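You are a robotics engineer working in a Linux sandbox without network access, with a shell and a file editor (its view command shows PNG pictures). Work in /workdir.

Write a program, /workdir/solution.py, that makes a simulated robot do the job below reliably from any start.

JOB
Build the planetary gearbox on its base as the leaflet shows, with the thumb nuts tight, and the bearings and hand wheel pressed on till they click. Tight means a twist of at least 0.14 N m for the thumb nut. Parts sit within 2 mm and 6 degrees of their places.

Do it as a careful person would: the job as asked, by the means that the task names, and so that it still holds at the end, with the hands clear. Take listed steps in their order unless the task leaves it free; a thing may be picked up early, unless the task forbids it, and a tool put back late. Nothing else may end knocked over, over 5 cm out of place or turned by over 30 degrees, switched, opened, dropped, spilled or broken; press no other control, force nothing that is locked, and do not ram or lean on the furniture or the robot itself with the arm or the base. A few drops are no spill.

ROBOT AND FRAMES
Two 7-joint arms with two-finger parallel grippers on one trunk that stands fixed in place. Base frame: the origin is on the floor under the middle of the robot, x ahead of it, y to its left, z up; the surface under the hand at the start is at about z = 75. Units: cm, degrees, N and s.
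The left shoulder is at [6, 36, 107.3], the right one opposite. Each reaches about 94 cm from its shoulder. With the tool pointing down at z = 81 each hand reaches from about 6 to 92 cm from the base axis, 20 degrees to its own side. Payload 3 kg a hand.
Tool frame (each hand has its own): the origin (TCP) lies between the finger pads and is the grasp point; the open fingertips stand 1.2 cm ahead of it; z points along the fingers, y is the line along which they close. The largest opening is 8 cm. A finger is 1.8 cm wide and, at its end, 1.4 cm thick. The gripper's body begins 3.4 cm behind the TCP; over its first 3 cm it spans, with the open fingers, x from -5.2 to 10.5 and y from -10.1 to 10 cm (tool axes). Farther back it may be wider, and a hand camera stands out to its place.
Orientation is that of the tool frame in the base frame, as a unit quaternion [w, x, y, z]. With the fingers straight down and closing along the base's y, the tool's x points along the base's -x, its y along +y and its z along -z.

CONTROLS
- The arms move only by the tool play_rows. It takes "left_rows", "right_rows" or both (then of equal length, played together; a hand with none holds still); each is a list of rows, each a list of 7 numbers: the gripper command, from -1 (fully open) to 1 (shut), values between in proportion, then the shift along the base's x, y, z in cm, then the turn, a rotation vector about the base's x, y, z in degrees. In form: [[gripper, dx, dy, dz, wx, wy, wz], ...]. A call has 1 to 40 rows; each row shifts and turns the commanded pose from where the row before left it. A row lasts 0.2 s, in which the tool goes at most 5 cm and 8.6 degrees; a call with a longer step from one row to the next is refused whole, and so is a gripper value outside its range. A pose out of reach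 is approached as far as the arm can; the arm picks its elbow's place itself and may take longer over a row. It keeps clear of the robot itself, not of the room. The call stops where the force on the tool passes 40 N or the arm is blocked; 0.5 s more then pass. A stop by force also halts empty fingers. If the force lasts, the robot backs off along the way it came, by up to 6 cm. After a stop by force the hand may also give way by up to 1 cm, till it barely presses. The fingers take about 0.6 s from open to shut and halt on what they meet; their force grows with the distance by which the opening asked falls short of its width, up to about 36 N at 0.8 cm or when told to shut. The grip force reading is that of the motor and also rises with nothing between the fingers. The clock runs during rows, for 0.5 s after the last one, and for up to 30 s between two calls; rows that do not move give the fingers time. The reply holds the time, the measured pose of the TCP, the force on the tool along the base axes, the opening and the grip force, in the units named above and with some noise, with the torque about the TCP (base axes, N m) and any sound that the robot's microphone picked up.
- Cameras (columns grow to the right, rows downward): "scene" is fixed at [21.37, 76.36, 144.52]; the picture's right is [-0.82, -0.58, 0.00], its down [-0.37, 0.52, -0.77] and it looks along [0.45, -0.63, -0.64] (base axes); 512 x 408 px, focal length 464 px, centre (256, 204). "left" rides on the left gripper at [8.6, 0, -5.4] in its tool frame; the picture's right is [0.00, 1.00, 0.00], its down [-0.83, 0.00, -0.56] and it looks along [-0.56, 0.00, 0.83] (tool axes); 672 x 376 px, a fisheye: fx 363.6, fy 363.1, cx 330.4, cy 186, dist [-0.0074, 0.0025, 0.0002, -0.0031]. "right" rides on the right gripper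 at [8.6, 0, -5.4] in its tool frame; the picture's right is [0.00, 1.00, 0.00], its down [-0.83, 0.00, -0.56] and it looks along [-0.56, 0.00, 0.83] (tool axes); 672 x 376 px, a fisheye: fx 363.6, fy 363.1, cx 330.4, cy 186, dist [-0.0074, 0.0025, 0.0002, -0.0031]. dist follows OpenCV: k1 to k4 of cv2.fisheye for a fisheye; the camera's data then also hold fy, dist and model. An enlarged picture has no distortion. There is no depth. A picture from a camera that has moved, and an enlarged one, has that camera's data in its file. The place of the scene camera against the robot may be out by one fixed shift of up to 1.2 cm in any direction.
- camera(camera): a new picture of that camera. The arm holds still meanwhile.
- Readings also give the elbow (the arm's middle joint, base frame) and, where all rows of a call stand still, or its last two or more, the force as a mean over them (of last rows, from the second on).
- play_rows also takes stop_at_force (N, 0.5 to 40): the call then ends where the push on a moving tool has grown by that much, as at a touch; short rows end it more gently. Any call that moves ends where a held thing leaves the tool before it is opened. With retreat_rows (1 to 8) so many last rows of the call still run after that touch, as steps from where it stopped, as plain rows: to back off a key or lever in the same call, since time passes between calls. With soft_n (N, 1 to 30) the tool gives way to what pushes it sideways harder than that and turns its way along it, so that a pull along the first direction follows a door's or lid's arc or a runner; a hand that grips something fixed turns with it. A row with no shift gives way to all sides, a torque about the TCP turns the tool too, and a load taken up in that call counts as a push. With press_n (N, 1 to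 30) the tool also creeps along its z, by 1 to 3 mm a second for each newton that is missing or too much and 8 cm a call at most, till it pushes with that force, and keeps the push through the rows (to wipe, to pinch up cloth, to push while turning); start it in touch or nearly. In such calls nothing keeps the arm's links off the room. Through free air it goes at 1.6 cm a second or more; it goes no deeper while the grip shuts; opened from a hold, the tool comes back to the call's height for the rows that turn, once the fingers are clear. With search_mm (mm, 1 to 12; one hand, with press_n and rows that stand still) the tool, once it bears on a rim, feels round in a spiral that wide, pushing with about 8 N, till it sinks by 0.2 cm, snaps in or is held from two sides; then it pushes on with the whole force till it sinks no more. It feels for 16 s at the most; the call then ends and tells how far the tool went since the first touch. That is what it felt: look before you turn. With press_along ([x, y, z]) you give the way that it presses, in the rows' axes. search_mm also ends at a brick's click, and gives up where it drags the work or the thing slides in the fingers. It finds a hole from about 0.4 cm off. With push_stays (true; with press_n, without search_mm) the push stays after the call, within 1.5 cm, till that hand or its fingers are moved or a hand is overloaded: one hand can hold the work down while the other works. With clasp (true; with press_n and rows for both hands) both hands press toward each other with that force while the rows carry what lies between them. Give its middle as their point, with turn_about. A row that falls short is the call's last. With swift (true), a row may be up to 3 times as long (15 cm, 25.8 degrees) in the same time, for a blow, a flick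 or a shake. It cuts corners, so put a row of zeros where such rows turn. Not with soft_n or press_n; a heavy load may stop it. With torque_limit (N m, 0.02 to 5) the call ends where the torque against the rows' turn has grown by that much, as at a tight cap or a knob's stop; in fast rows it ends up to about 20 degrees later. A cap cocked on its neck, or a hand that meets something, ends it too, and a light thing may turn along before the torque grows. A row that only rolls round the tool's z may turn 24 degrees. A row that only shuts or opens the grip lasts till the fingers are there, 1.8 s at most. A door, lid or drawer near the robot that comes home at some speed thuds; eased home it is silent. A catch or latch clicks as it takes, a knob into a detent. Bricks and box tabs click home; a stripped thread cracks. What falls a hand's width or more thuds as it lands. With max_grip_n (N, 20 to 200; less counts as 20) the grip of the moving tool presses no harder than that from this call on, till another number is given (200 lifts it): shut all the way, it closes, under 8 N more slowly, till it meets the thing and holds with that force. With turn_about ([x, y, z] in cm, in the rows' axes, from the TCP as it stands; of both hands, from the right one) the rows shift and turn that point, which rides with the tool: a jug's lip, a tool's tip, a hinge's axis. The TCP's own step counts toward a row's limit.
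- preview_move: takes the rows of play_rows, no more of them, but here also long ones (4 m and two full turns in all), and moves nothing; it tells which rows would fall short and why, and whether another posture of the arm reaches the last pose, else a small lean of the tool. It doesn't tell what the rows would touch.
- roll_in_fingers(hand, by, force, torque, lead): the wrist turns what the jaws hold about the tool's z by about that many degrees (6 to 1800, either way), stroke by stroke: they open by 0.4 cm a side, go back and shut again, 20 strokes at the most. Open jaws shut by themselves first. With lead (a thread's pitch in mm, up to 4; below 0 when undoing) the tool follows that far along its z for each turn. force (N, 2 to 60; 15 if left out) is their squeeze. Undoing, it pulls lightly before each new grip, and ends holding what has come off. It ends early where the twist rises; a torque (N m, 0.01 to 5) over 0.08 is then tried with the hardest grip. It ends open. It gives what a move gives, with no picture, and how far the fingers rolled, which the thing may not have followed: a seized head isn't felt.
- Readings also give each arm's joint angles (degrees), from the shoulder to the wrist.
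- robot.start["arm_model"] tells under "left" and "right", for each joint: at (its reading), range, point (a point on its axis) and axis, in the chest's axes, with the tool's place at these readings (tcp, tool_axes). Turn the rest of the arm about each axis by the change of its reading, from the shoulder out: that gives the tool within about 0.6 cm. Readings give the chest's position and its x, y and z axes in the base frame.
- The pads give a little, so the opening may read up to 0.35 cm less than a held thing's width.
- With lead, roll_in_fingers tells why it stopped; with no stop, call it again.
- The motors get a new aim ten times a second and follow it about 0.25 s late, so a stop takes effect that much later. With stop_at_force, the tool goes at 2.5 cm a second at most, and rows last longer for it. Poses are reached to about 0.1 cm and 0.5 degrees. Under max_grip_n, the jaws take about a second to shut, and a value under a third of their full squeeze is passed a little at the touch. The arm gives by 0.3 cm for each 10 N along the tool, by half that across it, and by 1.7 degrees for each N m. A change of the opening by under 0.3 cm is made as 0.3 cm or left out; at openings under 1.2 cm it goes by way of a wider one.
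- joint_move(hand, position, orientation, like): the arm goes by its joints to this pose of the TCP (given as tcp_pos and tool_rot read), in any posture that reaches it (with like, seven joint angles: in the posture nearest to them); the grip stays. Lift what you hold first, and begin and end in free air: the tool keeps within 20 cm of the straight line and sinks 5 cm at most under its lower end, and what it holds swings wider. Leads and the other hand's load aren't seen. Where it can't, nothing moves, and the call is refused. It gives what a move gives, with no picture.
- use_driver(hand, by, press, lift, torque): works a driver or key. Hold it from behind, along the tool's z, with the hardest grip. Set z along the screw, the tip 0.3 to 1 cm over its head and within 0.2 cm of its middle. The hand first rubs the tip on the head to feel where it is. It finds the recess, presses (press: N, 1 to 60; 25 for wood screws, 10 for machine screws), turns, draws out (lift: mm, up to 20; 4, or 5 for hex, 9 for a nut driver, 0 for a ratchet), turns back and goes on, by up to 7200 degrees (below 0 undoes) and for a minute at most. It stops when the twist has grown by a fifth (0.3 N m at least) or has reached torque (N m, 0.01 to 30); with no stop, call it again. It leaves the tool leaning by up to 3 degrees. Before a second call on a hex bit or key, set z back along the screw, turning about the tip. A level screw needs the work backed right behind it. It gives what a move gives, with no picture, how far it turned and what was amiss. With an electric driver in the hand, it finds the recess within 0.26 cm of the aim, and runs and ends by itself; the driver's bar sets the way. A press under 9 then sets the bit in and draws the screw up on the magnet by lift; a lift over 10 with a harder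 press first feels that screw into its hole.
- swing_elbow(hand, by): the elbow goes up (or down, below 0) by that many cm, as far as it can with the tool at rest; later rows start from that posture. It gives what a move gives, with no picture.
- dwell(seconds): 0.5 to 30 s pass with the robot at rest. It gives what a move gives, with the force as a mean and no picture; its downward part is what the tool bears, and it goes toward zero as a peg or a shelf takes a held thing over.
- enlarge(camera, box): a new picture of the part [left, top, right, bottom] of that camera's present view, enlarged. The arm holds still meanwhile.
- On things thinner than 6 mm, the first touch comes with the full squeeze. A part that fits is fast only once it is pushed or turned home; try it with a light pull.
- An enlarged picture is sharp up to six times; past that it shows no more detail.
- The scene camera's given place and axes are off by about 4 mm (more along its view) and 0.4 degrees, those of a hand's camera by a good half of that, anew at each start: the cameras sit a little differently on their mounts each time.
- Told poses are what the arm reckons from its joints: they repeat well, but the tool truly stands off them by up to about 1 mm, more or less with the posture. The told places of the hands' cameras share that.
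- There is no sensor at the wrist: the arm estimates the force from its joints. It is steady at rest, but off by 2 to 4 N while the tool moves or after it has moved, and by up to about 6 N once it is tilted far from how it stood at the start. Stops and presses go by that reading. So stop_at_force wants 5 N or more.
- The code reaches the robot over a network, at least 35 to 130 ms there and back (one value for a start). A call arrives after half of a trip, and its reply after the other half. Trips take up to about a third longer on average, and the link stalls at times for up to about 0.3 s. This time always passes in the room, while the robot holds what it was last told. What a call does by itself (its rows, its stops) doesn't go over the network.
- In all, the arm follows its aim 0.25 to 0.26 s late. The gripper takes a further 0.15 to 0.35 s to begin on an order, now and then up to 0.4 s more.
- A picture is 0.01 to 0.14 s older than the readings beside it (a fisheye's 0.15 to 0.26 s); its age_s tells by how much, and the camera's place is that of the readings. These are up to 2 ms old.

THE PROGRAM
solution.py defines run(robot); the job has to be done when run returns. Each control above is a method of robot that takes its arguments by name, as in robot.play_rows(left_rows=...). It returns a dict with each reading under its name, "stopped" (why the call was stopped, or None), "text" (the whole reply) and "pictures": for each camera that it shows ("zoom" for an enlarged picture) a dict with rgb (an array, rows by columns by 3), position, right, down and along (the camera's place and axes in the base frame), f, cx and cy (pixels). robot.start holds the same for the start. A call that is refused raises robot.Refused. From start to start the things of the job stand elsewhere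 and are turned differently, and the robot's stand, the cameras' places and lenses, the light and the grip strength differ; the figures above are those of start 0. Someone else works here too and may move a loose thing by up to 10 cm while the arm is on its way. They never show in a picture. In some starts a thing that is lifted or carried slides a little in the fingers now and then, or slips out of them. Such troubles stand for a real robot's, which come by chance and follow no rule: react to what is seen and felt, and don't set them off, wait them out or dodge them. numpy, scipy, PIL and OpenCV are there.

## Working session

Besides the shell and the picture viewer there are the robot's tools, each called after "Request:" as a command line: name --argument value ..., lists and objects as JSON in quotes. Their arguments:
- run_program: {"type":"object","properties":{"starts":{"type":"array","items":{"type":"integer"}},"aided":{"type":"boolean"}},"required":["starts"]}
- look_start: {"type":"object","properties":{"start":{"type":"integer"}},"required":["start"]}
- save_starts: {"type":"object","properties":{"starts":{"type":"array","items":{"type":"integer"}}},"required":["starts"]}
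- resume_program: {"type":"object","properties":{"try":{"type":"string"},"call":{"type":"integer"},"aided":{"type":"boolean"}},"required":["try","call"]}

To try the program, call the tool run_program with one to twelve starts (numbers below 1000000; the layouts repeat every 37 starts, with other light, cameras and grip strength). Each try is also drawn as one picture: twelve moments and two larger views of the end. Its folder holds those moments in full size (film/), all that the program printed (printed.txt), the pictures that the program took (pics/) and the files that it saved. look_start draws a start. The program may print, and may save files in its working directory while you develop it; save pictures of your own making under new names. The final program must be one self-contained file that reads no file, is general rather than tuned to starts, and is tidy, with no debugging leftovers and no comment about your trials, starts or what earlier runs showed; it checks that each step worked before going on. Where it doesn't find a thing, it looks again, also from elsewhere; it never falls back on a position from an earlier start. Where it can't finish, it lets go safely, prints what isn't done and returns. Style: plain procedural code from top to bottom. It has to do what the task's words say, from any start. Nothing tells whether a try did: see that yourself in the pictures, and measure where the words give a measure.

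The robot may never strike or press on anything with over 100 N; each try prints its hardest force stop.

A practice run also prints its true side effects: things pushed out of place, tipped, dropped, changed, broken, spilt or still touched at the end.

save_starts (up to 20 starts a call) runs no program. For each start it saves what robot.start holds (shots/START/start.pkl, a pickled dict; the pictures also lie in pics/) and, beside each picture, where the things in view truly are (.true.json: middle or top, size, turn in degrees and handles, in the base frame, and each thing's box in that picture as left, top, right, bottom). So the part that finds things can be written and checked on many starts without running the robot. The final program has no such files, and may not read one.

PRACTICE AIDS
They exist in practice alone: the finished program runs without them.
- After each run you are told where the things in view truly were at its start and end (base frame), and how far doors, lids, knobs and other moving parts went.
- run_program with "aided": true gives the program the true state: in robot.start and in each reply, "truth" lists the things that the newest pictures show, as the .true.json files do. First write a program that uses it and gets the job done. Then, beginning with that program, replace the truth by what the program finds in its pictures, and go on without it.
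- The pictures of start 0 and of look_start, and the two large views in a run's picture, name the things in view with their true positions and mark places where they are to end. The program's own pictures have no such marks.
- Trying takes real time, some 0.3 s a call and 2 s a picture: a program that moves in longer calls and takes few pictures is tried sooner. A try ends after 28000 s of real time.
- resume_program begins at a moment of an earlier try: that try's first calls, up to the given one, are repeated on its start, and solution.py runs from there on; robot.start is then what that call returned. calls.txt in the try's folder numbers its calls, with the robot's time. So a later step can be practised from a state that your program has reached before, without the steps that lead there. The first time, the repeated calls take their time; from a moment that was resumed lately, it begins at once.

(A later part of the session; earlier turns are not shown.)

```bash
cd /workdir && sed -n '/checkpoint 00/,$p' runs/015_start14/printed.txt | cut -c1-230
```

```text
=== checkpoint 00 call 50 t 107.2 real 230
STEP 0 bearing
pick left bearing [66.61 45.8  75.4 ] yaw -0.0 tilt [ 0. -0.] s 0.96 -> [75.4 15.2 76.6] {'turn': 0, 'offset': 0.26, 'height': 0.46, 'lean': 4, 'cost': 0.08, 'take_yaw': 40.0, 'put_yaw': -6.04, 'rooms': [0.53, 0.11]}
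  located bearing [66.62 45.75 75.38] yaw -0.0 tilt [0. 0.] s 0.91 [ 0.01 -0.05 -0.02] dbg_0056
  located bearing [66.63 45.75 75.36] yaw 0.0 tilt [0. 0.] s 0.86 [ 0.   -0.   -0.02] dbg_0061
  held bearing [66.61 45.8  78.35] yaw -0.0 tilt [-0.1 -0. ] s 0.84 moved [-0.03  0.03  0.02] [ 0.1 -0.1 -0. ] w 2.83 dbg_0067
  grip {'turn': 0, 'offset': 0.26, 'height': 0.46, 'lean': 4, 'cost': 0.08, 'take_yaw': 40.0, 'put_yaw': -6.04, 'rooms': [0.51, 0.11]}
  base base [75.35 15.22 74.98] yaw 174.0 tilt [0. 0.] s 0.82 [-0.01 -0.   -0.01] dbg_0071
  base base [75.35 15.2  74.98] yaw 173.8 tilt [0. 0.] s 0.77 [-0.   -0.02  0.  ] dbg_0075
  held bearing [75.35 15.12 77.5 ] yaw -46.0 tilt [-0.3  0.2] s 0.93 moved [ 0.03 -0.06  0.01] [-0.   0.1  0. ] w 2.83 dbg_0076
  approach [ 0.007 -0.004  0.486] F [1.3 1.2 1. ]
  inserted True [0.017 0.016 0.016] F [ 1.  -0.2 -0.8]
  base base [75.36 15.19 74.99] yaw 174.0 tilt [0. 0.] s 0.84 [ 0.01 -0.01  0.01] dbg_0090
  SEAT bearing r 0.016 a -149.0 h 1.475 yaw 0.1 tilt 0.5 s 0.98 None
    [96] play: p [74.79 15.28 78.67] err [ 0.04  0.   -0.39] F [0.5, 2.1, 5.3] M [-0.18, 0.3, -0.05] w 0.0 t 196.1
    [97] play: p [74.8  15.29 78.67] err [ 0.05  0.01 -0.39] F [-4.9, 3.7, 12.8] M [-0.17, 0.37, -0.08] w 0.0 t 197.4
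    [98] play: p [74.79 15.29 78.66] err [ 0.04  0.01 -0.4 ] F [-3.9, 2.7, 15.7] M [-0.15, 0.37, -0.07] w 0.0 t 198.8
    [99] play: p [74.79 15.29 78.66] err [ 0.04  0.01 -0.4 ] F [-6.1, 3.5, 19.2] M [-0.17, 0.35, -0.07] w 0.0 t 200.2
    [100] play: p [74.78 15.29 78.64] err [ 0.03  0.01 -0.42] F [-5.2, 2.4, 22.2] M [-0.17, 0.3, -0.05] w 0.0 t 201.6
    [101] play: p [74.78 15.29 78.64] err [ 0.03  0.01 -0.42] F [-7.3, 2.9, 25.8] M [-0.16, 0.28, -0.05] w 0.0 t 202.9
    [102] >> stopped in row 3 (left hand): the force on the tool passed its limit at 40 N (the readings are from after the stop); the commanded pose is now the measured one | heard: snap
    [102] play: p [74.74 15.34 78.6 ] err [-0.01  0.06 -0.46] F [1.1, 0.4, 0.0] M [-0.08, 0.23, 0.12] w 0.0 t 203.9
  base base [75.35 15.21 74.99] yaw 174.0 tilt [0. 0.] s 0.85 [-0.01  0.02  0.  ] dbg_0108
  SEAT bearing r 0.016 a -134.6 h 1.375 yaw 0.1 tilt 0.4 s 0.97 None
=== checkpoint 01 call 108 t 211.2 real 337
STEP 1 output carrier
pick left output carrier [77.23 31.37 75.4 ] yaw 3.1 tilt [-0. -0.] s 0.78 -> [75.4 15.2 76.5] {'turn': 55, 'offset': 0.23, 'height': 1.2, 'lean': 7, 'cost': 0.13, 'take_yaw': -61.9, 'put_yaw': -6.01, 'rooms': [1.48, 0.32]}
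  located output carrier [77.24 31.34 75.41] yaw 3.2 tilt [-0.  0.] s 0.94 [ 0.01 -0.03  0.01] dbg_0113
  located output carrier [77.24 31.35 75.42] yaw 3.2 tilt [-0.  0.] s 0.93 [0. 0. 0.] dbg_0118
  held output carrier [77.15 31.27 78.41] yaw 3.1 tilt [-0.4 -0. ] s 0.89 moved [-0.05 -0.11 -0.01] [-0.3 -0.1  0.1] w 4.28 dbg_0124
  grip {'turn': 55, 'offset': 0.4, 'height': 1.17, 'lean': 4.9, 'cost': 0.12, 'take_yaw': -61.81, 'put_yaw': -6.01, 'rooms': [1.49, 0.32]}
  base base [75.33 15.22 75.  ] yaw 174.0 tilt [0. 0.] s 0.85 [-0.02  0.01  0.01] dbg_0129
  base base [75.37 15.22 74.98] yaw 174.0 tilt [0. 0.] s 0.79 [ 0.04 -0.   -0.03] dbg_0133
  held output carrier [75.25 15.31 77.85] yaw 59.5 tilt [-0.7 -0.5] s 0.93 moved [0.08 0.08 0.03] [-0.1 -0.1 -0.1] w 4.28 dbg_0134
  approach [-0.046  0.046  1.076] F [-1.1  1.3  0.5]
  inserted True [-0.005  0.025 -0.014] F [ 1.6 -0.2  0.9]
  base base [75.35 15.21 75.03] yaw 174.0 tilt [0. 0.] s 0.86 [-0.02 -0.01  0.05] dbg_0151
      out r 0.019 a -69.3 h 1.444 yaw 5.6 t 1.0 s 0.81
  SEAT output carrier r 0.009 a 61.4 h 1.431 yaw 4.8 tilt 0.2 s 0.91 None
=== checkpoint 02 call 151 t 269.7 real 408
STEP 2 planet
pick left planet [67.14 36.8  75.4 ] yaw 33.5 tilt [-0.  0.] s 0.76 -> [76.2 16.6 78.4] {'turn': 10, 'offset': 0.26, 'height': 0.36, 'lean': 4, 'cost': 0.08, 'take_yaw': 3.45, 'put_yaw': 54.34, 'rooms': [0.56, 0.31]}
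  located planet [67.11 36.77 75.4 ] yaw 33.2 tilt [-0.  0.] s 0.99 [-0.03 -0.03 -0.  ] dbg_0156
  located planet [67.11 36.78 75.4 ] yaw 33.2 tilt [-0.  0.] s 0.96 [0.01 0.01 0.01] dbg_0161
  held planet [67.08 36.76 78.4 ] yaw 33.3 tilt [0.1 0. ] s 0.90 moved [ 0.04 -0.   -0.01] [ 0.   0.1 -0.1] w 1.75 dbg_0167
  grip {'turn': 10, 'offset': 0.26, 'height': 0.36, 'lean': 4, 'cost': 0.08, 'take_yaw': 3.23, 'put_yaw': 54.34, 'rooms': [0.57, 0.31]}
  base base [75.34 15.22 74.98] yaw 174.0 tilt [0. 0.] s 0.84 [-0.01  0.   -0.05] dbg_0172
      out r 0.021 a 99.4 h 1.431 yaw 4.9 t 0.2 s 0.88
  base base [75.35 15.23 75.  ] yaw 174.0 tilt [0. 0.] s 0.87 [0.01 0.01 0.03] dbg_0176
      out r 0.019 a 102.2 h 1.427 yaw 4.9 t 0.2 s 0.80
  held planet [76.14 16.63 80.02] yaw 84.6 tilt [0.3 0.3] s 0.90 moved [-0.05  0.1   0.01] [-0.   0.  -0.1] w 1.75 dbg_0177
  approach [-0.049  0.007  1.306] F [ 1.5  0.3 -0.3]
  inserted True [-0.028  0.019 -0.067] F [1.1 0.2 1.8]
  base base [75.34 15.22 74.99] yaw 174.1 tilt [0. 0.] s 0.84 [-0.   -0.   -0.01] dbg_0193
      out r 0.027 a 85.8 h 1.429 yaw 6.2 t 0.2 s 0.93 | pla r 1.606 a -114.7 h 3.292 yaw -10.1 t 0.3 s 0.90
  SEAT planet r 1.610 a -114.7 h 3.289 yaw -10.1 tilt 0.3 s 0.92 None
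=== checkpoint 03 call 193 t 320.3 real 468
STEP 3 planet
pick left planet [67.36 32.32 75.4 ] yaw 10.1 tilt [-0. -0.] s 0.81 -> [73.7 15.2 78.4] {'turn': 30, 'offset': -0.11, 'height': 0.36, 'lean': -4, 'cost': 0.07, 'take_yaw': 0.12, 'put_yaw': -8.32, 'rooms': [0.77, 0.19]}
  located planet [67.32 32.27 75.4 ] yaw 10.1 tilt [-0. -0.] s 0.99 [-0.05 -0.05 -0.  ] dbg_0198
  located planet [67.35 32.26 75.4 ] yaw 10.1 tilt [-0. -0.] s 0.99 [ 0.04 -0.01  0.  ] dbg_0203
  held planet [67.28 32.2  78.37] yaw 10.1 tilt [ 0.1 -0.1] s 0.96 moved [ 0.   -0.04 -0.03] [-0.1  0.1 -0.1] w 1.75 dbg_0209
  grip {'turn': 30, 'offset': -0.1, 'height': 0.36, 'lean': -4.6, 'cost': 0.07, 'take_yaw': 0.09, 'put_yaw': -8.32, 'rooms': [0.73, 0.2]}
  base base [75.34 15.22 75.02] yaw 174.0 tilt [0. 0.] s 0.83 [-0.   -0.    0.02] dbg_0214
      out r 0.013 a 74.1 h 1.426 yaw 5.8 t 0.2 s 0.92 | pla r 1.584 a -115.2 h 3.286 yaw -10.2 t 0.3 s 0.90
  base base [75.33 15.23 75.  ] yaw 173.9 tilt [0. 0.] s 0.75 [-0.01  0.   -0.02] dbg_0218
      out r 0.020 a 89.7 h 1.430 yaw 5.4 t 0.2 s 0.89 | pla r 1.584 a -115.2 h 3.286 yaw -10.2 t 0.3 s 0.90
  held planet [73.73 15.23 80.02] yaw 2.4 tilt [ 0.1 -0.2] s 0.92 moved [0.02 0.   0.02] [-0. -0.  0.] w 1.75 dbg_0219
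  approach [0.003 0.013 1.27 ] F [ 1.7  1.3 -1.5]
  inserted True [0.015 0.031 0.038] F [-0.5  0.7  0.3]
  base base [75.35 15.22 75.03] yaw 174.0 tilt [0. 0.] s 0.83 [ 0.02 -0.01  0.03] dbg_0230
      out r 0.006 a 58.9 h 1.428 yaw 5.6 t 0.2 s 0.87 | pla r 1.589 a -115.5 h 3.283 yaw -10.7 t 0.3 s 0.86 | pla r 1.674 a 4.3 h 3.394 yaw -10.5 t 0.1 s 0.94
  SEAT planet r 1.667 a 4.5 h 3.374 yaw -10.6 tilt 0.2 s 0.96 None
=== checkpoint 04 call 230 t 369.0 real 523
STEP 4 planet
pick left planet [67.62 27.82 75.4 ] yaw 27.2 tilt [-0.  0.] s 0.82 -> [76.1 13.8 78.4] {'turn': 10, 'offset': 0.08, 'height': 0.4, 'lean': 7, 'cost': 0.11, 'take_yaw': -42.76, 'put_yaw': -67.21, 'rooms': [0.4, 0.28]}
  located planet [67.57 27.8  75.4 ] yaw 27.2 tilt [-0.  0.] s 0.98 [-0.05 -0.02 -0.  ] dbg_0234
  located planet [67.61 27.79 75.4 ] yaw 27.2 tilt [-0.  0.] s 0.97 [ 0.04 -0.01  0.01] dbg_0239
  held planet [67.54 27.78 78.45] yaw 27.2 tilt [ 0.2 -0.1] s 0.93 moved [ 0.03 -0.05 -0.04] [ 0.1  0.1 -0. ] w 1.75 dbg_0245
  grip {'turn': 10, 'offset': 0.1, 'height': 0.37, 'lean': 4.9, 'cost': 0.08, 'take_yaw': -42.82, 'put_yaw': -67.21, 'rooms': [0.45, 0.26]}
  base base [75.35 15.22 75.01] yaw 174.0 tilt [0. 0.] s 0.87 [-0.   -0.   -0.02] dbg_0249
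      out r 0.006 a 105.3 h 1.426 yaw 5.5 t 0.2 s 0.93 | pla r 1.584 a -115.3 h 3.282 yaw -10.5 t 0.3 s 0.93 | pla r 1.633 a 4.2 h 3.370 yaw -10.4 t 0.2 s 0.90
  base base [75.37 15.26 75.  ] yaw 174.0 tilt [0. 0.] s 0.84 [ 0.02  0.03 -0.02] dbg_0253
      out r 0.007 a 92.1 h 1.426 yaw 5.5 t 0.2 s 0.98 | pla r 1.573 a -115.8 h 3.282 yaw -10.5 t 0.3 s 0.88 | pla r 1.639 a 3.9 h 3.364 yaw -10.6 t 0.2 s 0.87
  held planet [76.2  13.83 80.04] yaw 2.9 tilt [ 0.1 -0.1] s 0.93 moved [-0.02 -0.   -0.01] [-0.   0.1 -0.1] w 1.75 dbg_0254
  approach [-0.004  0.021  1.326] F [ 1.2  0.3 -0.7]
  inserted True [-0.024  0.041  0.006] F [ 0.3 -0.3  1.1]
  base base [75.36 15.23 75.02] yaw 173.9 tilt [0. 0.] s 0.87 [-0.01 -0.03  0.02] dbg_0267
      out r 0.002 a 59.3 h 1.423 yaw 2.7 t 0.2 s 0.97 | pla r 1.585 a -115.2 h 3.281 yaw -10.2 t 0.3 s 0.92 | pla r 1.637 a 4.3 h 3.360 yaw -10.4 t 0.2 s 0.89 | pla r 1.576 a 125.9 h 3.363 yaw -10.9 t 0.1 s 0.95
  SEAT planet r 1.583 a 126.0 h 3.359 yaw -10.9 tilt 0.3 s 0.94 None
=== checkpoint 05 call 267 t 415.6 real 581
STEP 5 ring gear
pick left ring gear [75.89 41.81 75.4 ] yaw 3.2 tilt [ 0. -0.] s 0.78 -> [75.4 15.2 78.3] {'turn': 60, 'offset': 0.23, 'height': 0.4, 'lean': 7, 'cost': 0.13, 'take_yaw': 63.19, 'put_yaw': -6.06, 'rooms': [0.5, 0.39]}
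  located ring gear [75.84 41.74 75.39] yaw 3.2 tilt [-0. -0.] s 0.94 [-0.05 -0.06 -0.01] dbg_0272
  located ring gear [75.85 41.76 75.39] yaw 3.2 tilt [-0. -0.] s 0.91 [0.01 0.01 0.01] dbg_0277
  held ring gear [75.71 41.82 78.34] yaw 3.1 tilt [-0.1  0. ] s 0.86 moved [-0.01  0.09 -0.01] [ 0.1 -0.   0.1] w 5.85 dbg_0283
  grip {'turn': 60, 'offset': 0.23, 'height': 0.4, 'lean': 7, 'cost': 0.13, 'take_yaw': 63.17, 'put_yaw': -6.06, 'rooms': [0.5, 0.39]}
  base base [75.35 15.21 74.99] yaw 174.0 tilt [0. 0.] s 0.83 [-0.01 -0.02 -0.03] dbg_0288
      out r 0.012 a 114.0 h 1.426 yaw 3.4 t 0.2 s 0.84 | pla r 1.628 a -115.3 h 3.283 yaw -10.7 t 0.3 s 0.81 | pla r 1.646 a 5.8 h 3.355 yaw -10.6 t 0.2 s 0.94 | pla r 1.622 a 125.1 h 3.354 yaw -11.1 t 0.3 s 0.90
  base base [75.36 15.23 74.99] yaw 174.0 tilt [0. 0.] s 0.82 [0.01 0.03 0.  ] dbg_0292
      out r 0.013 a 49.7 h 1.429 yaw 5.2 t 0.2 s 0.89 | pla r 1.603 a -115.6 h 3.283 yaw -10.5 t 0.3 s 0.79 | pla r 1.660 a 5.2 h 3.351 yaw -10.9 t 0.2 s 0.96 | pla r 1.604 a 125.0 h 3.352 yaw -11.4 t 0.3 s 0.82
  held ring gear [75.32 15.12 84.49] yaw -66.0 tilt [-0.5  0.2] s 0.89 moved [ 0.05 -0.12  0.01] [ 0.  -0.  -0.1] w 5.85 dbg_0293
  approach [0.011 0.049 5.781] F [-0.7 -0.6 -0.1]
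  inserted True [ 0.011 -0.002  0.053] F [ 1.  -0.2  2.7]
  base base [75.36 15.22 74.98] yaw 174.0 tilt [0. 0.] s 0.85 [-0.   -0.02 -0.02] dbg_0310
      out r 0.020 a 99.7 h 1.429 yaw 5.3 t 0.2 s 0.94 | pla r 1.629 a -115.5 h 3.285 yaw -10.6 t 0.3 s 0.81 | pla r 1.645 a 5.6 h 3.351 yaw -10.9 t 0.2 s 0.89 | pla r 1.622 a 125.2 h 3.352 yaw -11.3 t 0.3 s 0.83
  SEAT ring gear r 0.041 a -175.4 h 3.401 yaw -0.0 tilt 0.2 s 0.88 None
=== checkpoint 06 call 310 t 475.9 real 647
STEP 6 sun gear
pick left sun gear [66.89 41.29 75.4 ] yaw -167.1 tilt [-0. -0.] s 0.66 -> [75.4 15.2 78.3] {'turn': 180, 'offset': 0.0, 'height': 1.45, 'lean': 0, 'cost': 0.0, 'take_yaw': 12.9, 'put_yaw': -64.81, 'rooms': [9.0, 0.2]}
  located sun gear [66.85 41.26 75.4 ] yaw -166.9 tilt [0. 0.] s 0.81 [-0.04 -0.03  0.  ] dbg_0314
  located sun gear [66.85 41.28 75.41] yaw -167.0 tilt [0. 0.] s 0.79 [0.   0.02 0.  ] dbg_0319
  held sun gear [66.87 41.28 78.37] yaw -156.7 tilt [ 0.3 -0. ] s 0.83 moved [ 0.03 -0.01 -0.01] [ -0.2   0.3 -10.3] w 0.78 dbg_0325
  grip {'turn': 180, 'offset': 0.0, 'height': 1.45, 'lean': 0, 'cost': 0.0, 'take_yaw': 13.13, 'put_yaw': -64.81, 'rooms': [9.0, 0.2]}
  base base [75.35 15.24 75.  ] yaw 174.0 tilt [0. 0.] s 0.89 [-0.    0.03  0.03] dbg_0329
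      out r 0.014 a -70.5 h 1.428 yaw 7.4 t 0.2 s 0.92 | pla r 1.581 a -114.9 h 3.285 yaw -10.7 t 0.3 s 0.91 | pla r 1.632 a 4.6 h 3.350 yaw -10.9 t 0.2 s 0.91 | pla r 1.598 a 125.8 h 3.350 yaw -11.1 t 0.3 s 0.96
  base base [75.36 15.24 75.03] yaw 174.0 tilt [0. 0.] s 0.88 [ 0.01 -0.    0.02] dbg_0333
      out r 0.028 a -50.6 h 1.427 yaw 7.1 t 0.2 s 0.94 | pla r 1.581 a -114.8 h 3.285 yaw -10.3 t 0.3 s 0.91 | pla r 1.635 a 4.0 h 3.349 yaw -11.1 t 0.2 s 0.78 | pla r 1.590 a 125.8 h 3.350 yaw -11.2 t 0.3 s 0.89
  held sun gear [75.31 15.16 80.24] yaw 115.1 tilt [ 0.3 -0.8] s 0.85 moved [-0.07 -0.06 -0.04] [-0.1  0.2  0.2] w 0.78 dbg_0334
  approach [-0.021 -0.004  1.327] F [0.1 1.5 1.1]
  inserted True [ 0.029 -0.001 -0.013] F [ 1.5 -0.9 -1.4]
  base base [75.31 15.24 75.01] yaw 173.7 tilt [0. 0.] s 0.86 [-0.05 -0.   -0.02] dbg_0347
      pla r 1.572 a -114.6 h 3.286 yaw -10.5 t 0.3 s 0.80 | pla r 1.652 a 5.1 h 3.350 yaw -12.0 t 0.2 s 0.78 | pla r 1.598 a 124.6 h 3.350 yaw -9.2 t 0.3 s 0.91 | sun r 0.017 a -59.6 h 3.347 yaw -59.0 t 0.8 s 0.68
  SEAT sun gear r 0.019 a -62.5 h 3.356 yaw -59.0 tilt 0.7 s 0.68 None
=== checkpoint 07 call 347 t 523.5 real 697
STEP 7 upper carrier
pick left upper carrier [75.96 -3.25 75.4 ] yaw 155.8 tilt [-0.  0.] s 0.86 -> [75.3 15.2 79.6] {'turn': 150, 'offset': -0.04, 'height': 0.46, 'lean': 4, 'cost': 0.18, 'take_yaw': -54.19, 'put_yaw': -5.37, 'rooms': [1.03, 0.39]}
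  located upper carrier [75.93 -3.28 75.38] yaw 156.4 tilt [-0.  0.] s 0.86 [-0.03 -0.02 -0.02] dbg_0351
  located upper carrier [75.94 -3.29 75.39] yaw 156.5 tilt [-0.  0.] s 0.85 [ 0.01 -0.01  0.01] dbg_0356
  held upper carrier [75.85 -3.34 78.39] yaw 156.3 tilt [0.  0.2] s 0.81 moved [ 0.04 -0.09 -0.01] [ 0.1 -0.1  0.1] w 4.35 dbg_0362
  grip {'turn': 150, 'offset': 0.12, 'height': 0.44, 'lean': 2.8, 'cost': 0.17, 'take_yaw': -53.59, 'put_yaw': -5.37, 'rooms': [1.07, 0.4]}
  base base [75.3  15.22 74.98] yaw 173.6 tilt [0. 0.] s 0.81 [-0.02 -0.02 -0.02] dbg_0367
      pla r 1.619 a -114.8 h 3.288 yaw -10.5 t 0.3 s 0.88 | pla r 1.662 a 6.3 h 3.349 yaw -12.1 t 0.2 s 0.76 | pla r 1.634 a 124.1 h 3.349 yaw -9.4 t 0.3 s 0.83 | sun r 0.022 a -109.5 h 3.356 yaw -58.7 t 0.7 s 0.67
  base base [75.28 15.23 74.97] yaw 173.6 tilt [0. 0.] s 0.84 [-0.01  0.01 -0.02] dbg_0371
      pla r 1.618 a -115.4 h 3.288 yaw -10.5 t 0.3 s 0.76 | pla r 1.674 a 5.9 h 3.349 yaw -12.1 t 0.2 s 0.78 | pla r 1.630 a 124.0 h 3.349 yaw -10.3 t 0.3 s 0.74 | sun r 0.012 a 115.8 h 3.356 yaw -56.5 t 0.7 s 0.46
  held upper carrier [75.25 15.33 81.18] yaw -155.0 tilt [-0.1  0.2] s 0.83 moved [0.07 0.09 0.  ] [-0.1  0.   0.1] w 4.35 dbg_0372
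  approach [-0.035 -0.101  1.22 ] F [1.4 3.7 0.6]
    [382] >> stopped in row 14 (left hand): the force on the tool changed by as much as was asked; the commanded pose now lies on the row's line, as far along as the tool got | 
    [382] play: p [75.3  15.06 82.22] err [ 0.03 -0.1   0.95] F [0.8, 0.3, -0.2] M [0.1, 0.17, -0.04] w 4.35 t 573.9
    [385] wiggled: p [75.27 15.01 82.19] err [-0.   -0.15  0.37] F [-0.5, -0.4, 7.5] M [0.0, 0.0, -0.1] w 4.35 t 581.5
    [388] wiggled: p [75.31 14.96 82.14] err [ 0.04 -0.2   0.38] F [-1.1, -2.0, 8.8] M [0.29, -0.07, -0.06] w 4.35 t 590.2
    [391] wiggled: p [75.26 14.97 82.11] err [-0.01 -0.19  0.38] F [0.4, 1.6, 7.1] M [-0.09, 0.05, -0.07] w 4.35 t 599.0
  inserted False [ 0.083 -0.151  0.831] F [-1.3  2.4 15. ]
not in
```

```bash
cd /workdir && cat tools/sheet.py && python3 tools/sheet.py tmp/s.png 3 0.7 runs/015_start14/dbg_0314.jpg runs/015_start14/dbg_0319.jpg runs/015_start14/dbg_0325.jpg runs/015_start14/dbg_0347.jpg runs/015_start14/dbg_0367.jpg runs/015_start14/dbg_0371.jpg
```

```text
import sys,cv2,numpy as np
out=sys.argv[1]; cols=int(sys.argv[2]); sc=float(sys.argv[3]); fs=sys.argv[4:]
ims=[cv2.imread(f) for f in fs]
h=max(i.shape[0] for i in ims); w=max(i.shape[1] for i in ims)
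h=int(h*sc);w=int(w*sc)
rows=(len(ims)+cols-1)//cols
S=np.zeros((rows*h,cols*w,3),np.uint8)
for k,(i,f) in enumerate(zip(ims,fs)):
    i=cv2.resize(i,(int(i.shape[1]*sc),int(i.shape[0]*sc)),interpolation=cv2.INTER_AREA if sc<1 else cv2.INTER_CUBIC)
    cv2.putText(i,f.replace('shots/','').replace('/pics/','/').replace('runs/','')[-28:],(3,14),0,0.45,(0,255,255),1)
    S[k//cols*h:k//cols*h+i.shape[0],k%cols*w:k%cols*w+i.shape[1]]=i
cv2.imwrite(out,S)
```

View /workdir/tmp/s.png

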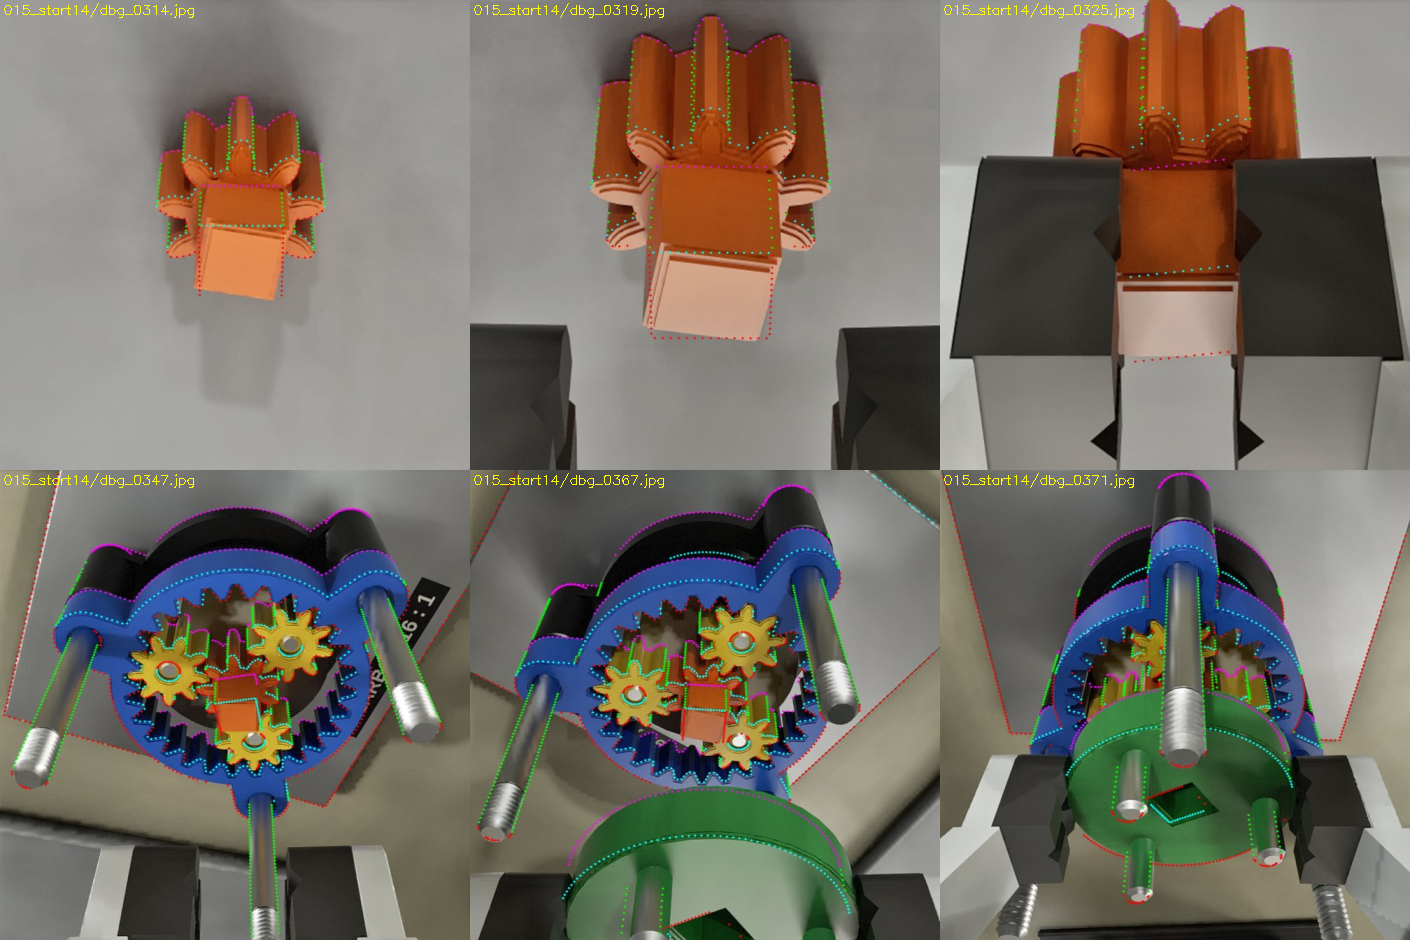

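```bash
cd /workdir && sed -n '/checkpoint 07/,/checkpoint 09/p' runs/015_start0/printed.txt | cut -c1-230; sed -n '/checkpoint 08/,/checkpoint 09/p;/checkpoint 12/,$p' runs/015_start6/printed.txt | cut -c1-230
```

```text
=== checkpoint 07 call 385 t 629.1 real 803
STEP 7 upper carrier
pick left upper carrier [74.32 -2.3  75.4 ] yaw 162.5 tilt [-0.  0.] s 0.85 -> [78.4 15.5 79.6] {'turn': 180, 'offset': 0.3, 'height': 0.4, 'lean': 0, 'cost': 0.14, 'take_yaw': -17.49, 'put_yaw': 5.57, 'rooms': [0.9, 0.42]}
  located upper carrier [74.46 -2.42 75.38] yaw 162.6 tilt [-0.  0.] s 0.79 [ 0.14 -0.12 -0.02] dbg_0389
  located upper carrier [74.49 -2.43 75.38] yaw 162.5 tilt [-0.  0.] s 0.76 [ 0.03 -0.01  0.  ] dbg_0394
  held upper carrier [74.48 -2.41 78.38] yaw 163.5 tilt [-0.4 -0.3] s 0.81 moved [ 0.02  0.01 -0.05] [-0.4 -0.3 -1. ] w 4.35 dbg_0400
  grip {'turn': 180, 'offset': 0.3, 'height': 0.4, 'lean': 0, 'cost': 0.14, 'take_yaw': -17.44, 'put_yaw': 5.57, 'rooms': [0.88, 0.42]}
  base base [78.34 15.48 75.  ] yaw 61.8 tilt [-0. -0.] s 0.77 [-0.02 -0.01 -0.02] dbg_0404
      pla r 1.621 a 2.8 h 3.313 yaw -8.9 t 0.2 s 0.75 | pla r 1.636 a 123.5 h 3.307 yaw -5.9 t 0.1 s 0.71 | pla r 1.620 a -117.7 h 3.335 yaw -8.4 t 0.3 s 0.84 | sun r 0.024 a 47.0 h 3.342 yaw -146.6 t 0.4 s 0.74
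  base base [78.38 15.49 74.97] yaw 61.9 tilt [-0. -0.] s 0.75 [ 0.04  0.01 -0.03] dbg_0408
      pla r 1.644 a 2.2 h 3.314 yaw -9.4 t 0.2 s 0.82 | pla r 1.635 a 123.8 h 3.308 yaw -6.3 t 0.1 s 0.64 | pla r 1.621 a -117.5 h 3.335 yaw -7.0 t 0.3 s 0.42 | sun r 0.019 a 178.2 h 3.342 yaw -137.4 t 0.4 s 0.38
  held upper carrier [78.32 15.51 81.27] yaw -175.6 tilt [-0.3  0.2] s 0.80 moved [ 0.02 -0.01 -0.  ] [0.5 0.3 0.9] w 4.35 dbg_0409
  approach [ 0.    -0.026  1.254] F [-0.1  0.7  2.2]
    [415] wiggled: p [78.19 15.45 81.49] err [ 0.09  0.03 -0.09] F [-0.6, -0.1, 0.6] M [-0.04, 0.1, 0.07] w 4.35 t 677.5
  inserted True [0.074 0.026 0.021] F [-0.1  0.1  2.3]
  base base [78.49 15.36 74.99] yaw 63.7 tilt [-0. -0.] s 0.72 [ 0.11 -0.13  0.02] dbg_0422
      pla r 1.627 a 124.7 h 3.308 yaw -3.9 t 0.1 s 0.55 | pla r 1.621 a -117.5 h 3.335 yaw -7.0 t 0.3 s 0.42 | sun r 0.019 a 178.2 h 3.342 yaw -137.4 t 0.4 s 0.38 | upp r 0.123 a 60.7 h 4.635 yaw 131.8 t 0.4 s 0.58
  SEAT upper carrier r 0.127 a 56.0 h 4.629 yaw 131.2 tilt 0.4 s 0.65 None
=== checkpoint 08 call 422 t 686.0 real 888
STEP 8 spacer ring
pick left spacer ring [76.15 53.16 75.4 ] yaw 113.3 tilt [-0. -0.] s 0.52 -> [78.5 15.4 79.5] {'turn': 60, 'offset': 0.3, 'height': 0.25, 'lean': 0, 'cost': 0.02, 'take_yaw': 53.33, 'put_yaw': 3.71, 'rooms': [0.48, 0.17]}
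  located spacer ring [76.04 53.12 75.44] yaw 113.4 tilt [-0. -0.] s 0.91 [-0.12 -0.04  0.04] dbg_0426
  located spacer ring [76.02 53.09 75.43] yaw 113.4 tilt [-0. -0.] s 0.88 [-0.02 -0.02 -0.01] dbg_0431
  held spacer ring [76.05 53.07 78.46] yaw 113.4 tilt [0.  0.1] s 0.81 moved [-0.01 -0.03 -0.01] [0.  0.1 0. ] w 5.85 dbg_0437
  grip {'turn': 60, 'offset': 0.3, 'height': 0.25, 'lean': 0, 'cost': 0.02, 'take_yaw': 53.37, 'put_yaw': 3.71, 'rooms': [0.48, 0.17]}
  base base [78.5  15.37 75.01] yaw 63.7 tilt [-0. -0.] s 0.73 [0.01 0.   0.01] dbg_0441
      pla r 1.627 a 124.7 h 3.308 yaw -3.9 t 0.1 s 0.55 | pla r 1.633 a -116.3 h 3.336 yaw -8.2 t 0.3 s 0.74 | sun r 0.019 a 178.2 h 3.342 yaw -137.4 t 0.4 s 0.38 | upp r 0.133 a 50.9 h 4.628 yaw 128.0 t 0.4 s 0.65
  base base [78.5  15.37 74.98] yaw 63.6 tilt [-0. -0.] s 0.75 [ 0.    0.   -0.02] dbg_0445
      pla r 1.627 a 124.7 h 3.308 yaw -3.9 t 0.1 s 0.55 | pla r 1.633 a -116.3 h 3.336 yaw -8.2 t 0.3 s 0.74 | sun r 0.019 a 178.2 h 3.342 yaw -137.4 t 0.4 s 0.38 | upp r 0.131 a 54.9 h 4.625 yaw 132.0 t 0.4 s 0.78
  held spacer ring [78.49 15.39 84.33] yaw 63.8 tilt [-1.8 -0.2] s 0.43 moved [0.05 0.02 0.19] [-0.1 -2.1 -0.2] w 5.81 dbg_0446
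  approach [ 0.058 -0.038  4.599] F [-0.6  0.3  0.9]
    [456] >> stopped in row 6 (left hand): the force on the tool changed by as much as was asked; the commanded pose now lies on the row's line, as far along as the tool got | 
    [456] play: p [78.29 15.32 85.65] err [ 0.03 -0.04  4.55] F [-0.8, 0.9, 1.3] M [-0.18, 0.09, -0.1] w 5.81 t 729.7
    [459] wiggled: p [78.22 15.33 85.22] err [-0.04 -0.03 -0.04] F [-2.4, -1.2, 0.1] M [0.11, 0.3, 0.16] w 5.81 t 737.4
    [460] >> stopped in row 9 (left hand): the force on the tool changed by as much as was asked; the commanded pose now lies on the row's line, as far along as the tool got | 
    [460] play: p [78.23 15.34 84.63] err [-0.03 -0.02  3.53] F [0.6, 0.3, -0.1] M [-0.19, 0.16, 0.06] w 5.81 t 739.9
    [463] wiggled: p [78.26 15.38 84.21] err [ 0.    0.02 -0.05] F [-1.0, 0.1, 0.7] M [0.14, 0.04, -0.05] w 5.81 t 747.6
    [466] wiggled: p [78.28 15.34 81.39] err [ 0.02 -0.02  0.29] F [-1.8, -0.3, 7.9] M [0.04, 0.05, 0.13] w 5.81 t 758.5
  inserted False [ 0.018 -0.026  0.287] F [-2.4 -0.5  8.5]
not in
=== checkpoint 08 call 445 t 739.8 real 954
STEP 8 spacer ring
pick left spacer ring [85.9  40.52 75.4 ] yaw -0.9 tilt [-0.  0.] s 0.46 -> [75.1  4.  79.5] {'turn': 0, 'offset': -0.34, 'height': 0.31, 'lean': 4, 'cost': 0.08, 'take_yaw': -0.92, 'put_yaw': -51.31, 'rooms': [0.44, 0.19]}
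  located spacer ring [85.78 40.54 75.43] yaw -0.9 tilt [-0.  0.] s 0.95 [-0.13  0.02  0.03] dbg_0451
  located spacer ring [85.75 40.56 75.44] yaw -0.9 tilt [-0.  0.] s 0.94 [-0.02  0.02  0.  ] dbg_0456
  held spacer ring [85.74 40.57 78.47] yaw -0.9 tilt [0.1 0.1] s 0.79 moved [ 0.01  0.05 -0.04] [0.1 0.1 0. ] w 5.83 dbg_0462
  grip {'turn': 0, 'offset': -0.34, 'height': 0.31, 'lean': 4, 'cost': 0.08, 'take_yaw': -0.91, 'put_yaw': -51.31, 'rooms': [0.44, 0.19]}
  base base [75.18  3.91 75.02] yaw 68.8 tilt [-0.  0.] s 0.81 [ 0.09 -0.09  0.01] dbg_0467
      pla r 1.636 a 6.3 h 3.322 yaw -11.9 t 0.2 s 0.73 | pla r 1.624 a 126.3 h 3.278 yaw -10.9 t 0.5 s 0.62 | sun r 0.037 a 49.9 h 3.365 yaw -62.4 t 0.7 s 0.98 | upp r 0.054 a -108.2 h 4.596 yaw -151.8 t 0.6 s 0.77
  base base [75.18  3.92 75.  ] yaw 68.8 tilt [-0.  0.] s 0.79 [ 0.    0.01 -0.01] dbg_0471
      pla r 1.636 a 6.3 h 3.322 yaw -11.9 t 0.2 s 0.73 | pla r 1.624 a 126.3 h 3.278 yaw -10.9 t 0.5 s 0.62 | sun r 0.031 a 43.4 h 3.365 yaw -60.9 t 0.7 s 1.00 | upp r 0.057 a -110.9 h 4.596 yaw -151.6 t 0.6 s 0.82
  held spacer ring [75.17  4.05 84.52] yaw -51.6 tilt [0.3 0.1] s 0.80 moved [0.07 0.04 0.03] [-0.1  0.   0. ] w 5.83 dbg_0472
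  approach [-0.005 -0.007  4.585] F [-2.5 -0.7 -0.2]
  inserted True [-0.015 -0.021  0.065] F [-2.2 -1.   4.6]
  base base [75.19  3.9  75.04] yaw 68.8 tilt [-0.  0.] s 0.84 [ 0.   -0.03  0.04] dbg_0488
      pla r 1.624 a 126.3 h 3.278 yaw -10.9 t 0.5 s 0.62 | sun r 0.041 a 50.3 h 3.365 yaw -61.4 t 0.7 s 1.00 | upp r 0.053 a -106.7 h 4.602 yaw -151.4 t 0.6 s 0.78
  SEAT spacer ring r 0.035 a -154.7 h 4.571 yaw 0.1 tilt 0.4 s 0.68 None
=== checkpoint 09 call 488 t 798.8 real 1024
=== checkpoint 12 call 613 t 958.0 real 1206
STEP 12 ring gear
pick right ring gear [ 85.02 -21.46  75.4 ] yaw -0.2 tilt [-0. -0.] s 0.87 -> [75.1  4.  80.6] {'turn': 60, 'offset': 0.41, 'height': 0.36, 'lean': 4, 'cost': 0.11, 'take_yaw': 59.76, 'put_yaw': 8.68, 'rooms': [0.64, 0.23]}
  located ring gear [ 85.02 -21.41  75.4 ] yaw -0.1 tilt [-0. -0.] s 0.91 [ 0.    0.05 -0.  ] dbg_0618
  located ring gear [ 85.01 -21.45  75.43] yaw -0.1 tilt [-0. -0.] s 0.88 [-0.01 -0.04  0.03] dbg_0623
  held ring gear [ 85.09 -21.42  78.33] yaw -0.1 tilt [-0.3 -0.2] s 0.78 moved [-0.02 -0.    0.03] [ 0.1 -0.3 -0. ] w 5.83 dbg_0629
  grip {'turn': 60, 'offset': 0.25, 'height': 0.36, 'lean': 4.6, 'cost': 0.09, 'take_yaw': 59.92, 'put_yaw': 8.68, 'rooms': [0.49, 0.21]}
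  base base [75.11  3.93 75.02] yaw 68.8 tilt [-0.  0.] s 0.82 [ 0.01 -0.06  0.03] dbg_0633
      upp r 0.103 a -88.1 h 4.595 yaw -147.6 t 0.6 s 0.56 | pla r 1.669 a -147.4 h 5.603 yaw -15.6 t 0.3 s 0.85 | pla r 1.660 a -33.1 h 5.615 yaw -16.8 t 0.2 s 0.89 | pla r 1.513 a 90.1 h 5.607 yaw 16.8 t 0.5 s 0.89
  base base [75.12  3.97 74.99] yaw 68.8 tilt [-0.  0.] s 0.86 [ 0.01  0.03 -0.03] dbg_0637
      upp r 0.095 a -89.7 h 4.595 yaw -145.8 t 0.6 s 0.76 | pla r 1.668 a -147.2 h 5.602 yaw -15.7 t 0.3 s 0.88 | pla r 1.660 a -33.1 h 5.615 yaw -16.8 t 0.2 s 0.89 | pla r 1.507 a 90.0 h 5.607 yaw 16.8 t 0.5 s 0.90
  held ring gear [75.1   3.87 84.49] yaw -51.1 tilt [-0.  -0.3] s 0.89 moved [ 0.02 -0.03  0.01] [-0.1  0.   0.1] w 5.83 dbg_0638
  approach [-0.057  0.012  3.503] F [-1.2 -0.8  0.4]
  inserted True [ 0.013 -0.     0.043] F [-0.4 -1.4  3.9]
  base base [75.13  3.94 74.99] yaw 68.7 tilt [-0.  0.] s 0.70 [ 0.01 -0.02  0.  ] dbg_0655
      pla r 1.658 a -149.7 h 5.600 yaw -8.1 t 0.3 s 0.44 | pla r 1.678 a -29.5 h 5.617 yaw -19.5 t 0.2 s 0.84 | pla r 1.603 a 87.2 h 5.610 yaw -19.1 t 0.5 s 0.85
  SEAT ring gear r 0.016 a 8.1 h 5.697 yaw -0.3 tilt 0.4 s 0.86 None
=== checkpoint 13 call 655 t 1014.3 real 1279
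STEP 13 input gear
pick right input gear [ 81.79 -40.03  75.  ] yaw 7.8 tilt [-0.  0.] s 0.69 -> [75.1  3.9 80.6] {'turn': 0, 'offset': -0.0, 'height': 2.4, 'lean': 0, 'cost': 0.0, 'take_yaw': 7.82, 'put_yaw': 22.84, 'rooms': [2.6, 0.87]}
  located input gear [ 81.72 -40.01  75.  ] yaw 8.2 tilt [-0. -0.] s 0.99 [-0.07  0.02 -0.  ] dbg_0660
  located input gear [ 81.7  -40.03  75.  ] yaw 8.2 tilt [-0. -0.] s 0.95 [-0.02 -0.02  0.  ] dbg_0665
  held input gear [ 81.66 -40.1   77.93] yaw 7.7 tilt [ 0.1 -0. ] s 0.86 moved [ 0.05 -0.04 -0.03] [-0.  -0.   0.5] w 0.94 dbg_0671
  grip {'turn': 0, 'offset': -0.0, 'height': 2.4, 'lean': 0, 'cost': 0.0, 'take_yaw': 8.22, 'put_yaw': 22.84, 'rooms': [2.53, 0.87]}
  base base [75.14  3.97 74.98] yaw 68.8 tilt [-0.  0.] s 0.73 [ 0.01  0.03 -0.01] dbg_0675
      pla r 1.633 a -149.5 h 5.601 yaw -9.9 t 0.3 s 0.42 | pla r 1.675 a -29.5 h 5.617 yaw -19.1 t 0.2 s 0.95 | pla r 1.606 a 87.2 h 5.611 yaw -19.2 t 0.5 s 0.83
  base base [75.11  3.97 75.02] yaw 68.7 tilt [-0.  0.] s 0.77 [-0.03 -0.    0.03] dbg_0679
      pla r 1.536 a -149.8 h 5.600 yaw -16.9 t 0.3 s 0.81 | pla r 1.674 a -29.6 h 5.617 yaw -19.3 t 0.2 s 0.93 | pla r 1.609 a 87.5 h 5.611 yaw -19.2 t 0.5 s 0.80
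  held input gear [75.15  4.05 82.46] yaw 22.6 tilt [-0.1  0.2] s 0.89 moved [ 0.01  0.04 -0.03] [-0.2  0.   1.2] w 0.94 dbg_0680
  approach [-0.006  0.014  1.368] F [-0.3 -1.   0.7]
  inserted True [-0.043 -0.007 -0.042] F [-0.2 -1.1  2.9]
  base base [75.12  3.94 74.99] yaw 68.8 tilt [-0.  0.] s 0.79 [ 0.02 -0.03 -0.03] dbg_0693
      pla r 1.602 a -152.5 h 5.597 yaw -12.9 t 0.3 s 0.83 | pla r 1.651 a -30.3 h 5.617 yaw -19.5 t 0.2 s 0.95 | pla r 1.651 a 88.4 h 5.610 yaw -18.3 t 0.5 s 0.69 | inp r 0.048 a 115.3 h 5.599 yaw -6.2 t 0.3 s 0.93
  SEAT input gear r 0.044 a 120.1 h 5.587 yaw -6.5 tilt 0.1 s 0.93 None
=== checkpoint 14 call 693 t 1066.7 real 1347
STEP 14 cover
pick right cover [ 85.16 -31.93  75.4 ] yaw -0.2 tilt [-0.  0.] s 0.94 -> [75.1  3.9 81.8] {'turn': 60, 'offset': 0.41, 'height': 0.26, 'lean': 4, 'cost': 0.11, 'take_yaw': 59.83, 'put_yaw': 8.78, 'rooms': [0.46, 0.15]}
  located cover [ 85.05 -31.93  75.38] yaw -0.1 tilt [-0. -0.] s 0.90 [-0.12  0.   -0.02] dbg_0696
  located cover [ 85.03 -31.95  75.39] yaw -0.1 tilt [-0.  0.] s 0.88 [-0.02 -0.02  0.01] dbg_0701
  held cover [ 85.06 -31.97  78.38] yaw -0.2 tilt [-0.3 -0.1] s 0.78 moved [-0.02  0.02  0.  ] [ 0.2 -0.2  0. ] w 5.87 dbg_0707
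  grip {'turn': 60, 'offset': 0.41, 'height': 0.26, 'lean': 4, 'cost': 0.11, 'take_yaw': 59.87, 'put_yaw': 8.78, 'rooms': [0.45, 0.15]}
  base base [75.14  3.98 75.  ] yaw 68.7 tilt [-0.  0.] s 0.79 [0.02 0.03 0.01] dbg_0711
      pla r 1.603 a -152.4 h 5.598 yaw -13.1 t 0.3 s 0.86 | pla r 1.650 a -30.5 h 5.617 yaw -19.0 t 0.2 s 0.78 | pla r 1.648 a 88.2 h 5.611 yaw -18.4 t 0.5 s 0.59 | inp r 0.027 a 120.4 h 5.587 yaw -7.0 t 0.1 s 0.81
  base base [75.13  3.97 74.98] yaw 68.8 tilt [-0.  0.] s 0.83 [-0.01 -0.01 -0.02] dbg_0715
      pla r 1.603 a -152.2 h 5.599 yaw -13.5 t 0.3 s 0.77 | pla r 1.650 a -30.6 h 5.617 yaw -18.7 t 0.2 s 1.00 | pla r 1.658 a 88.1 h 5.611 yaw -18.8 t 0.5 s 0.90 | inp r 0.041 a 141.8 h 5.587 yaw -6.7 t 0.1 s 0.77
  held cover [75.16  3.91 85.3 ] yaw -51.3 tilt [-0.4 -0.1] s 0.81 moved [-0.02 -0.06  0.04] [ 0.1 -0.2 -0.2] w 5.87 dbg_0716
  approach [1.800e-02 2.000e-03 3.126e+00] F [-0.4 -0.3  0.6]
  inserted True [0.038 0.032 0.036] F [-0.5 -0.5  3.9]
  base base [75.11  3.97 74.98] yaw 68.7 tilt [-0.  0.] s 0.74 [-0.02  0.01 -0.01] dbg_0733
      pla r 1.650 a -30.6 h 5.617 yaw -18.7 t 0.2 s 1.00 | pla r 1.658 a 88.1 h 5.611 yaw -18.8 t 0.5 s 0.90 | inp r 0.019 a 40.8 h 5.588 yaw -5.2 t 0.1 s 0.77
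  SEAT cover r 0.045 a -15.7 h 6.889 yaw -0.1 tilt 0.5 s 0.84 None
=== checkpoint 15 call 733 t 1121.7 real 1415
STEP 15 bearing
pick right bearing [ 93.54 -31.75  75.  ] yaw 0.0 tilt [0. 0.] s 0.73 -> [70. -3. 75.] {'turn': 0, 'offset': 0.21, 'height': 0.9, 'lean': -36, 'cost': 0.55, 'take_yaw': 180.0, 'put_yaw': -70.0, 'rooms': [0.5, 0.43]}
  located bearing [ 93.57 -31.68  75.01] yaw 0.0 tilt [0. 0.] s 0.96 [0.03 0.06 0.01] dbg_0738
  located bearing [ 93.57 -31.73  75.04] yaw 0.0 tilt [0. 0.] s 0.96 [ 0.   -0.04  0.03] dbg_0743
  held bearing [ 93.59 -31.8   78.03] yaw -0.0 tilt [ 0.7 -0.2] s 0.94 moved [-0.01  0.02  0.  ] [ 0.3 -0.7  0.2] w 2.85 dbg_0749
  grip {'turn': 0, 'offset': 0.21, 'height': 0.9, 'lean': -36, 'cost': 0.55, 'take_yaw': 180.0, 'put_yaw': -70.0, 'rooms': [0.53, 0.43]}
    [751] >> None | right hand out of reach, approached as far as the arm can: row 12 (row 12: the arm is stretched; short by 0.4 cm and 4.0 degrees)
    [753] >> None | right hand out of reach, approached as far as the arm can: row 2 (row 2: the arm is stretched; short by 0.6 cm and 4.0 degrees)
Setback: the right hand did not get to [70. -3. 79.]
held
```

```bash
cd /workdir && python3 tools/sheet.py tmp/s.png 3 0.7 $(ls runs/015_start0/dbg_*.jpg | tail -6)
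```

```text
(no output)
```

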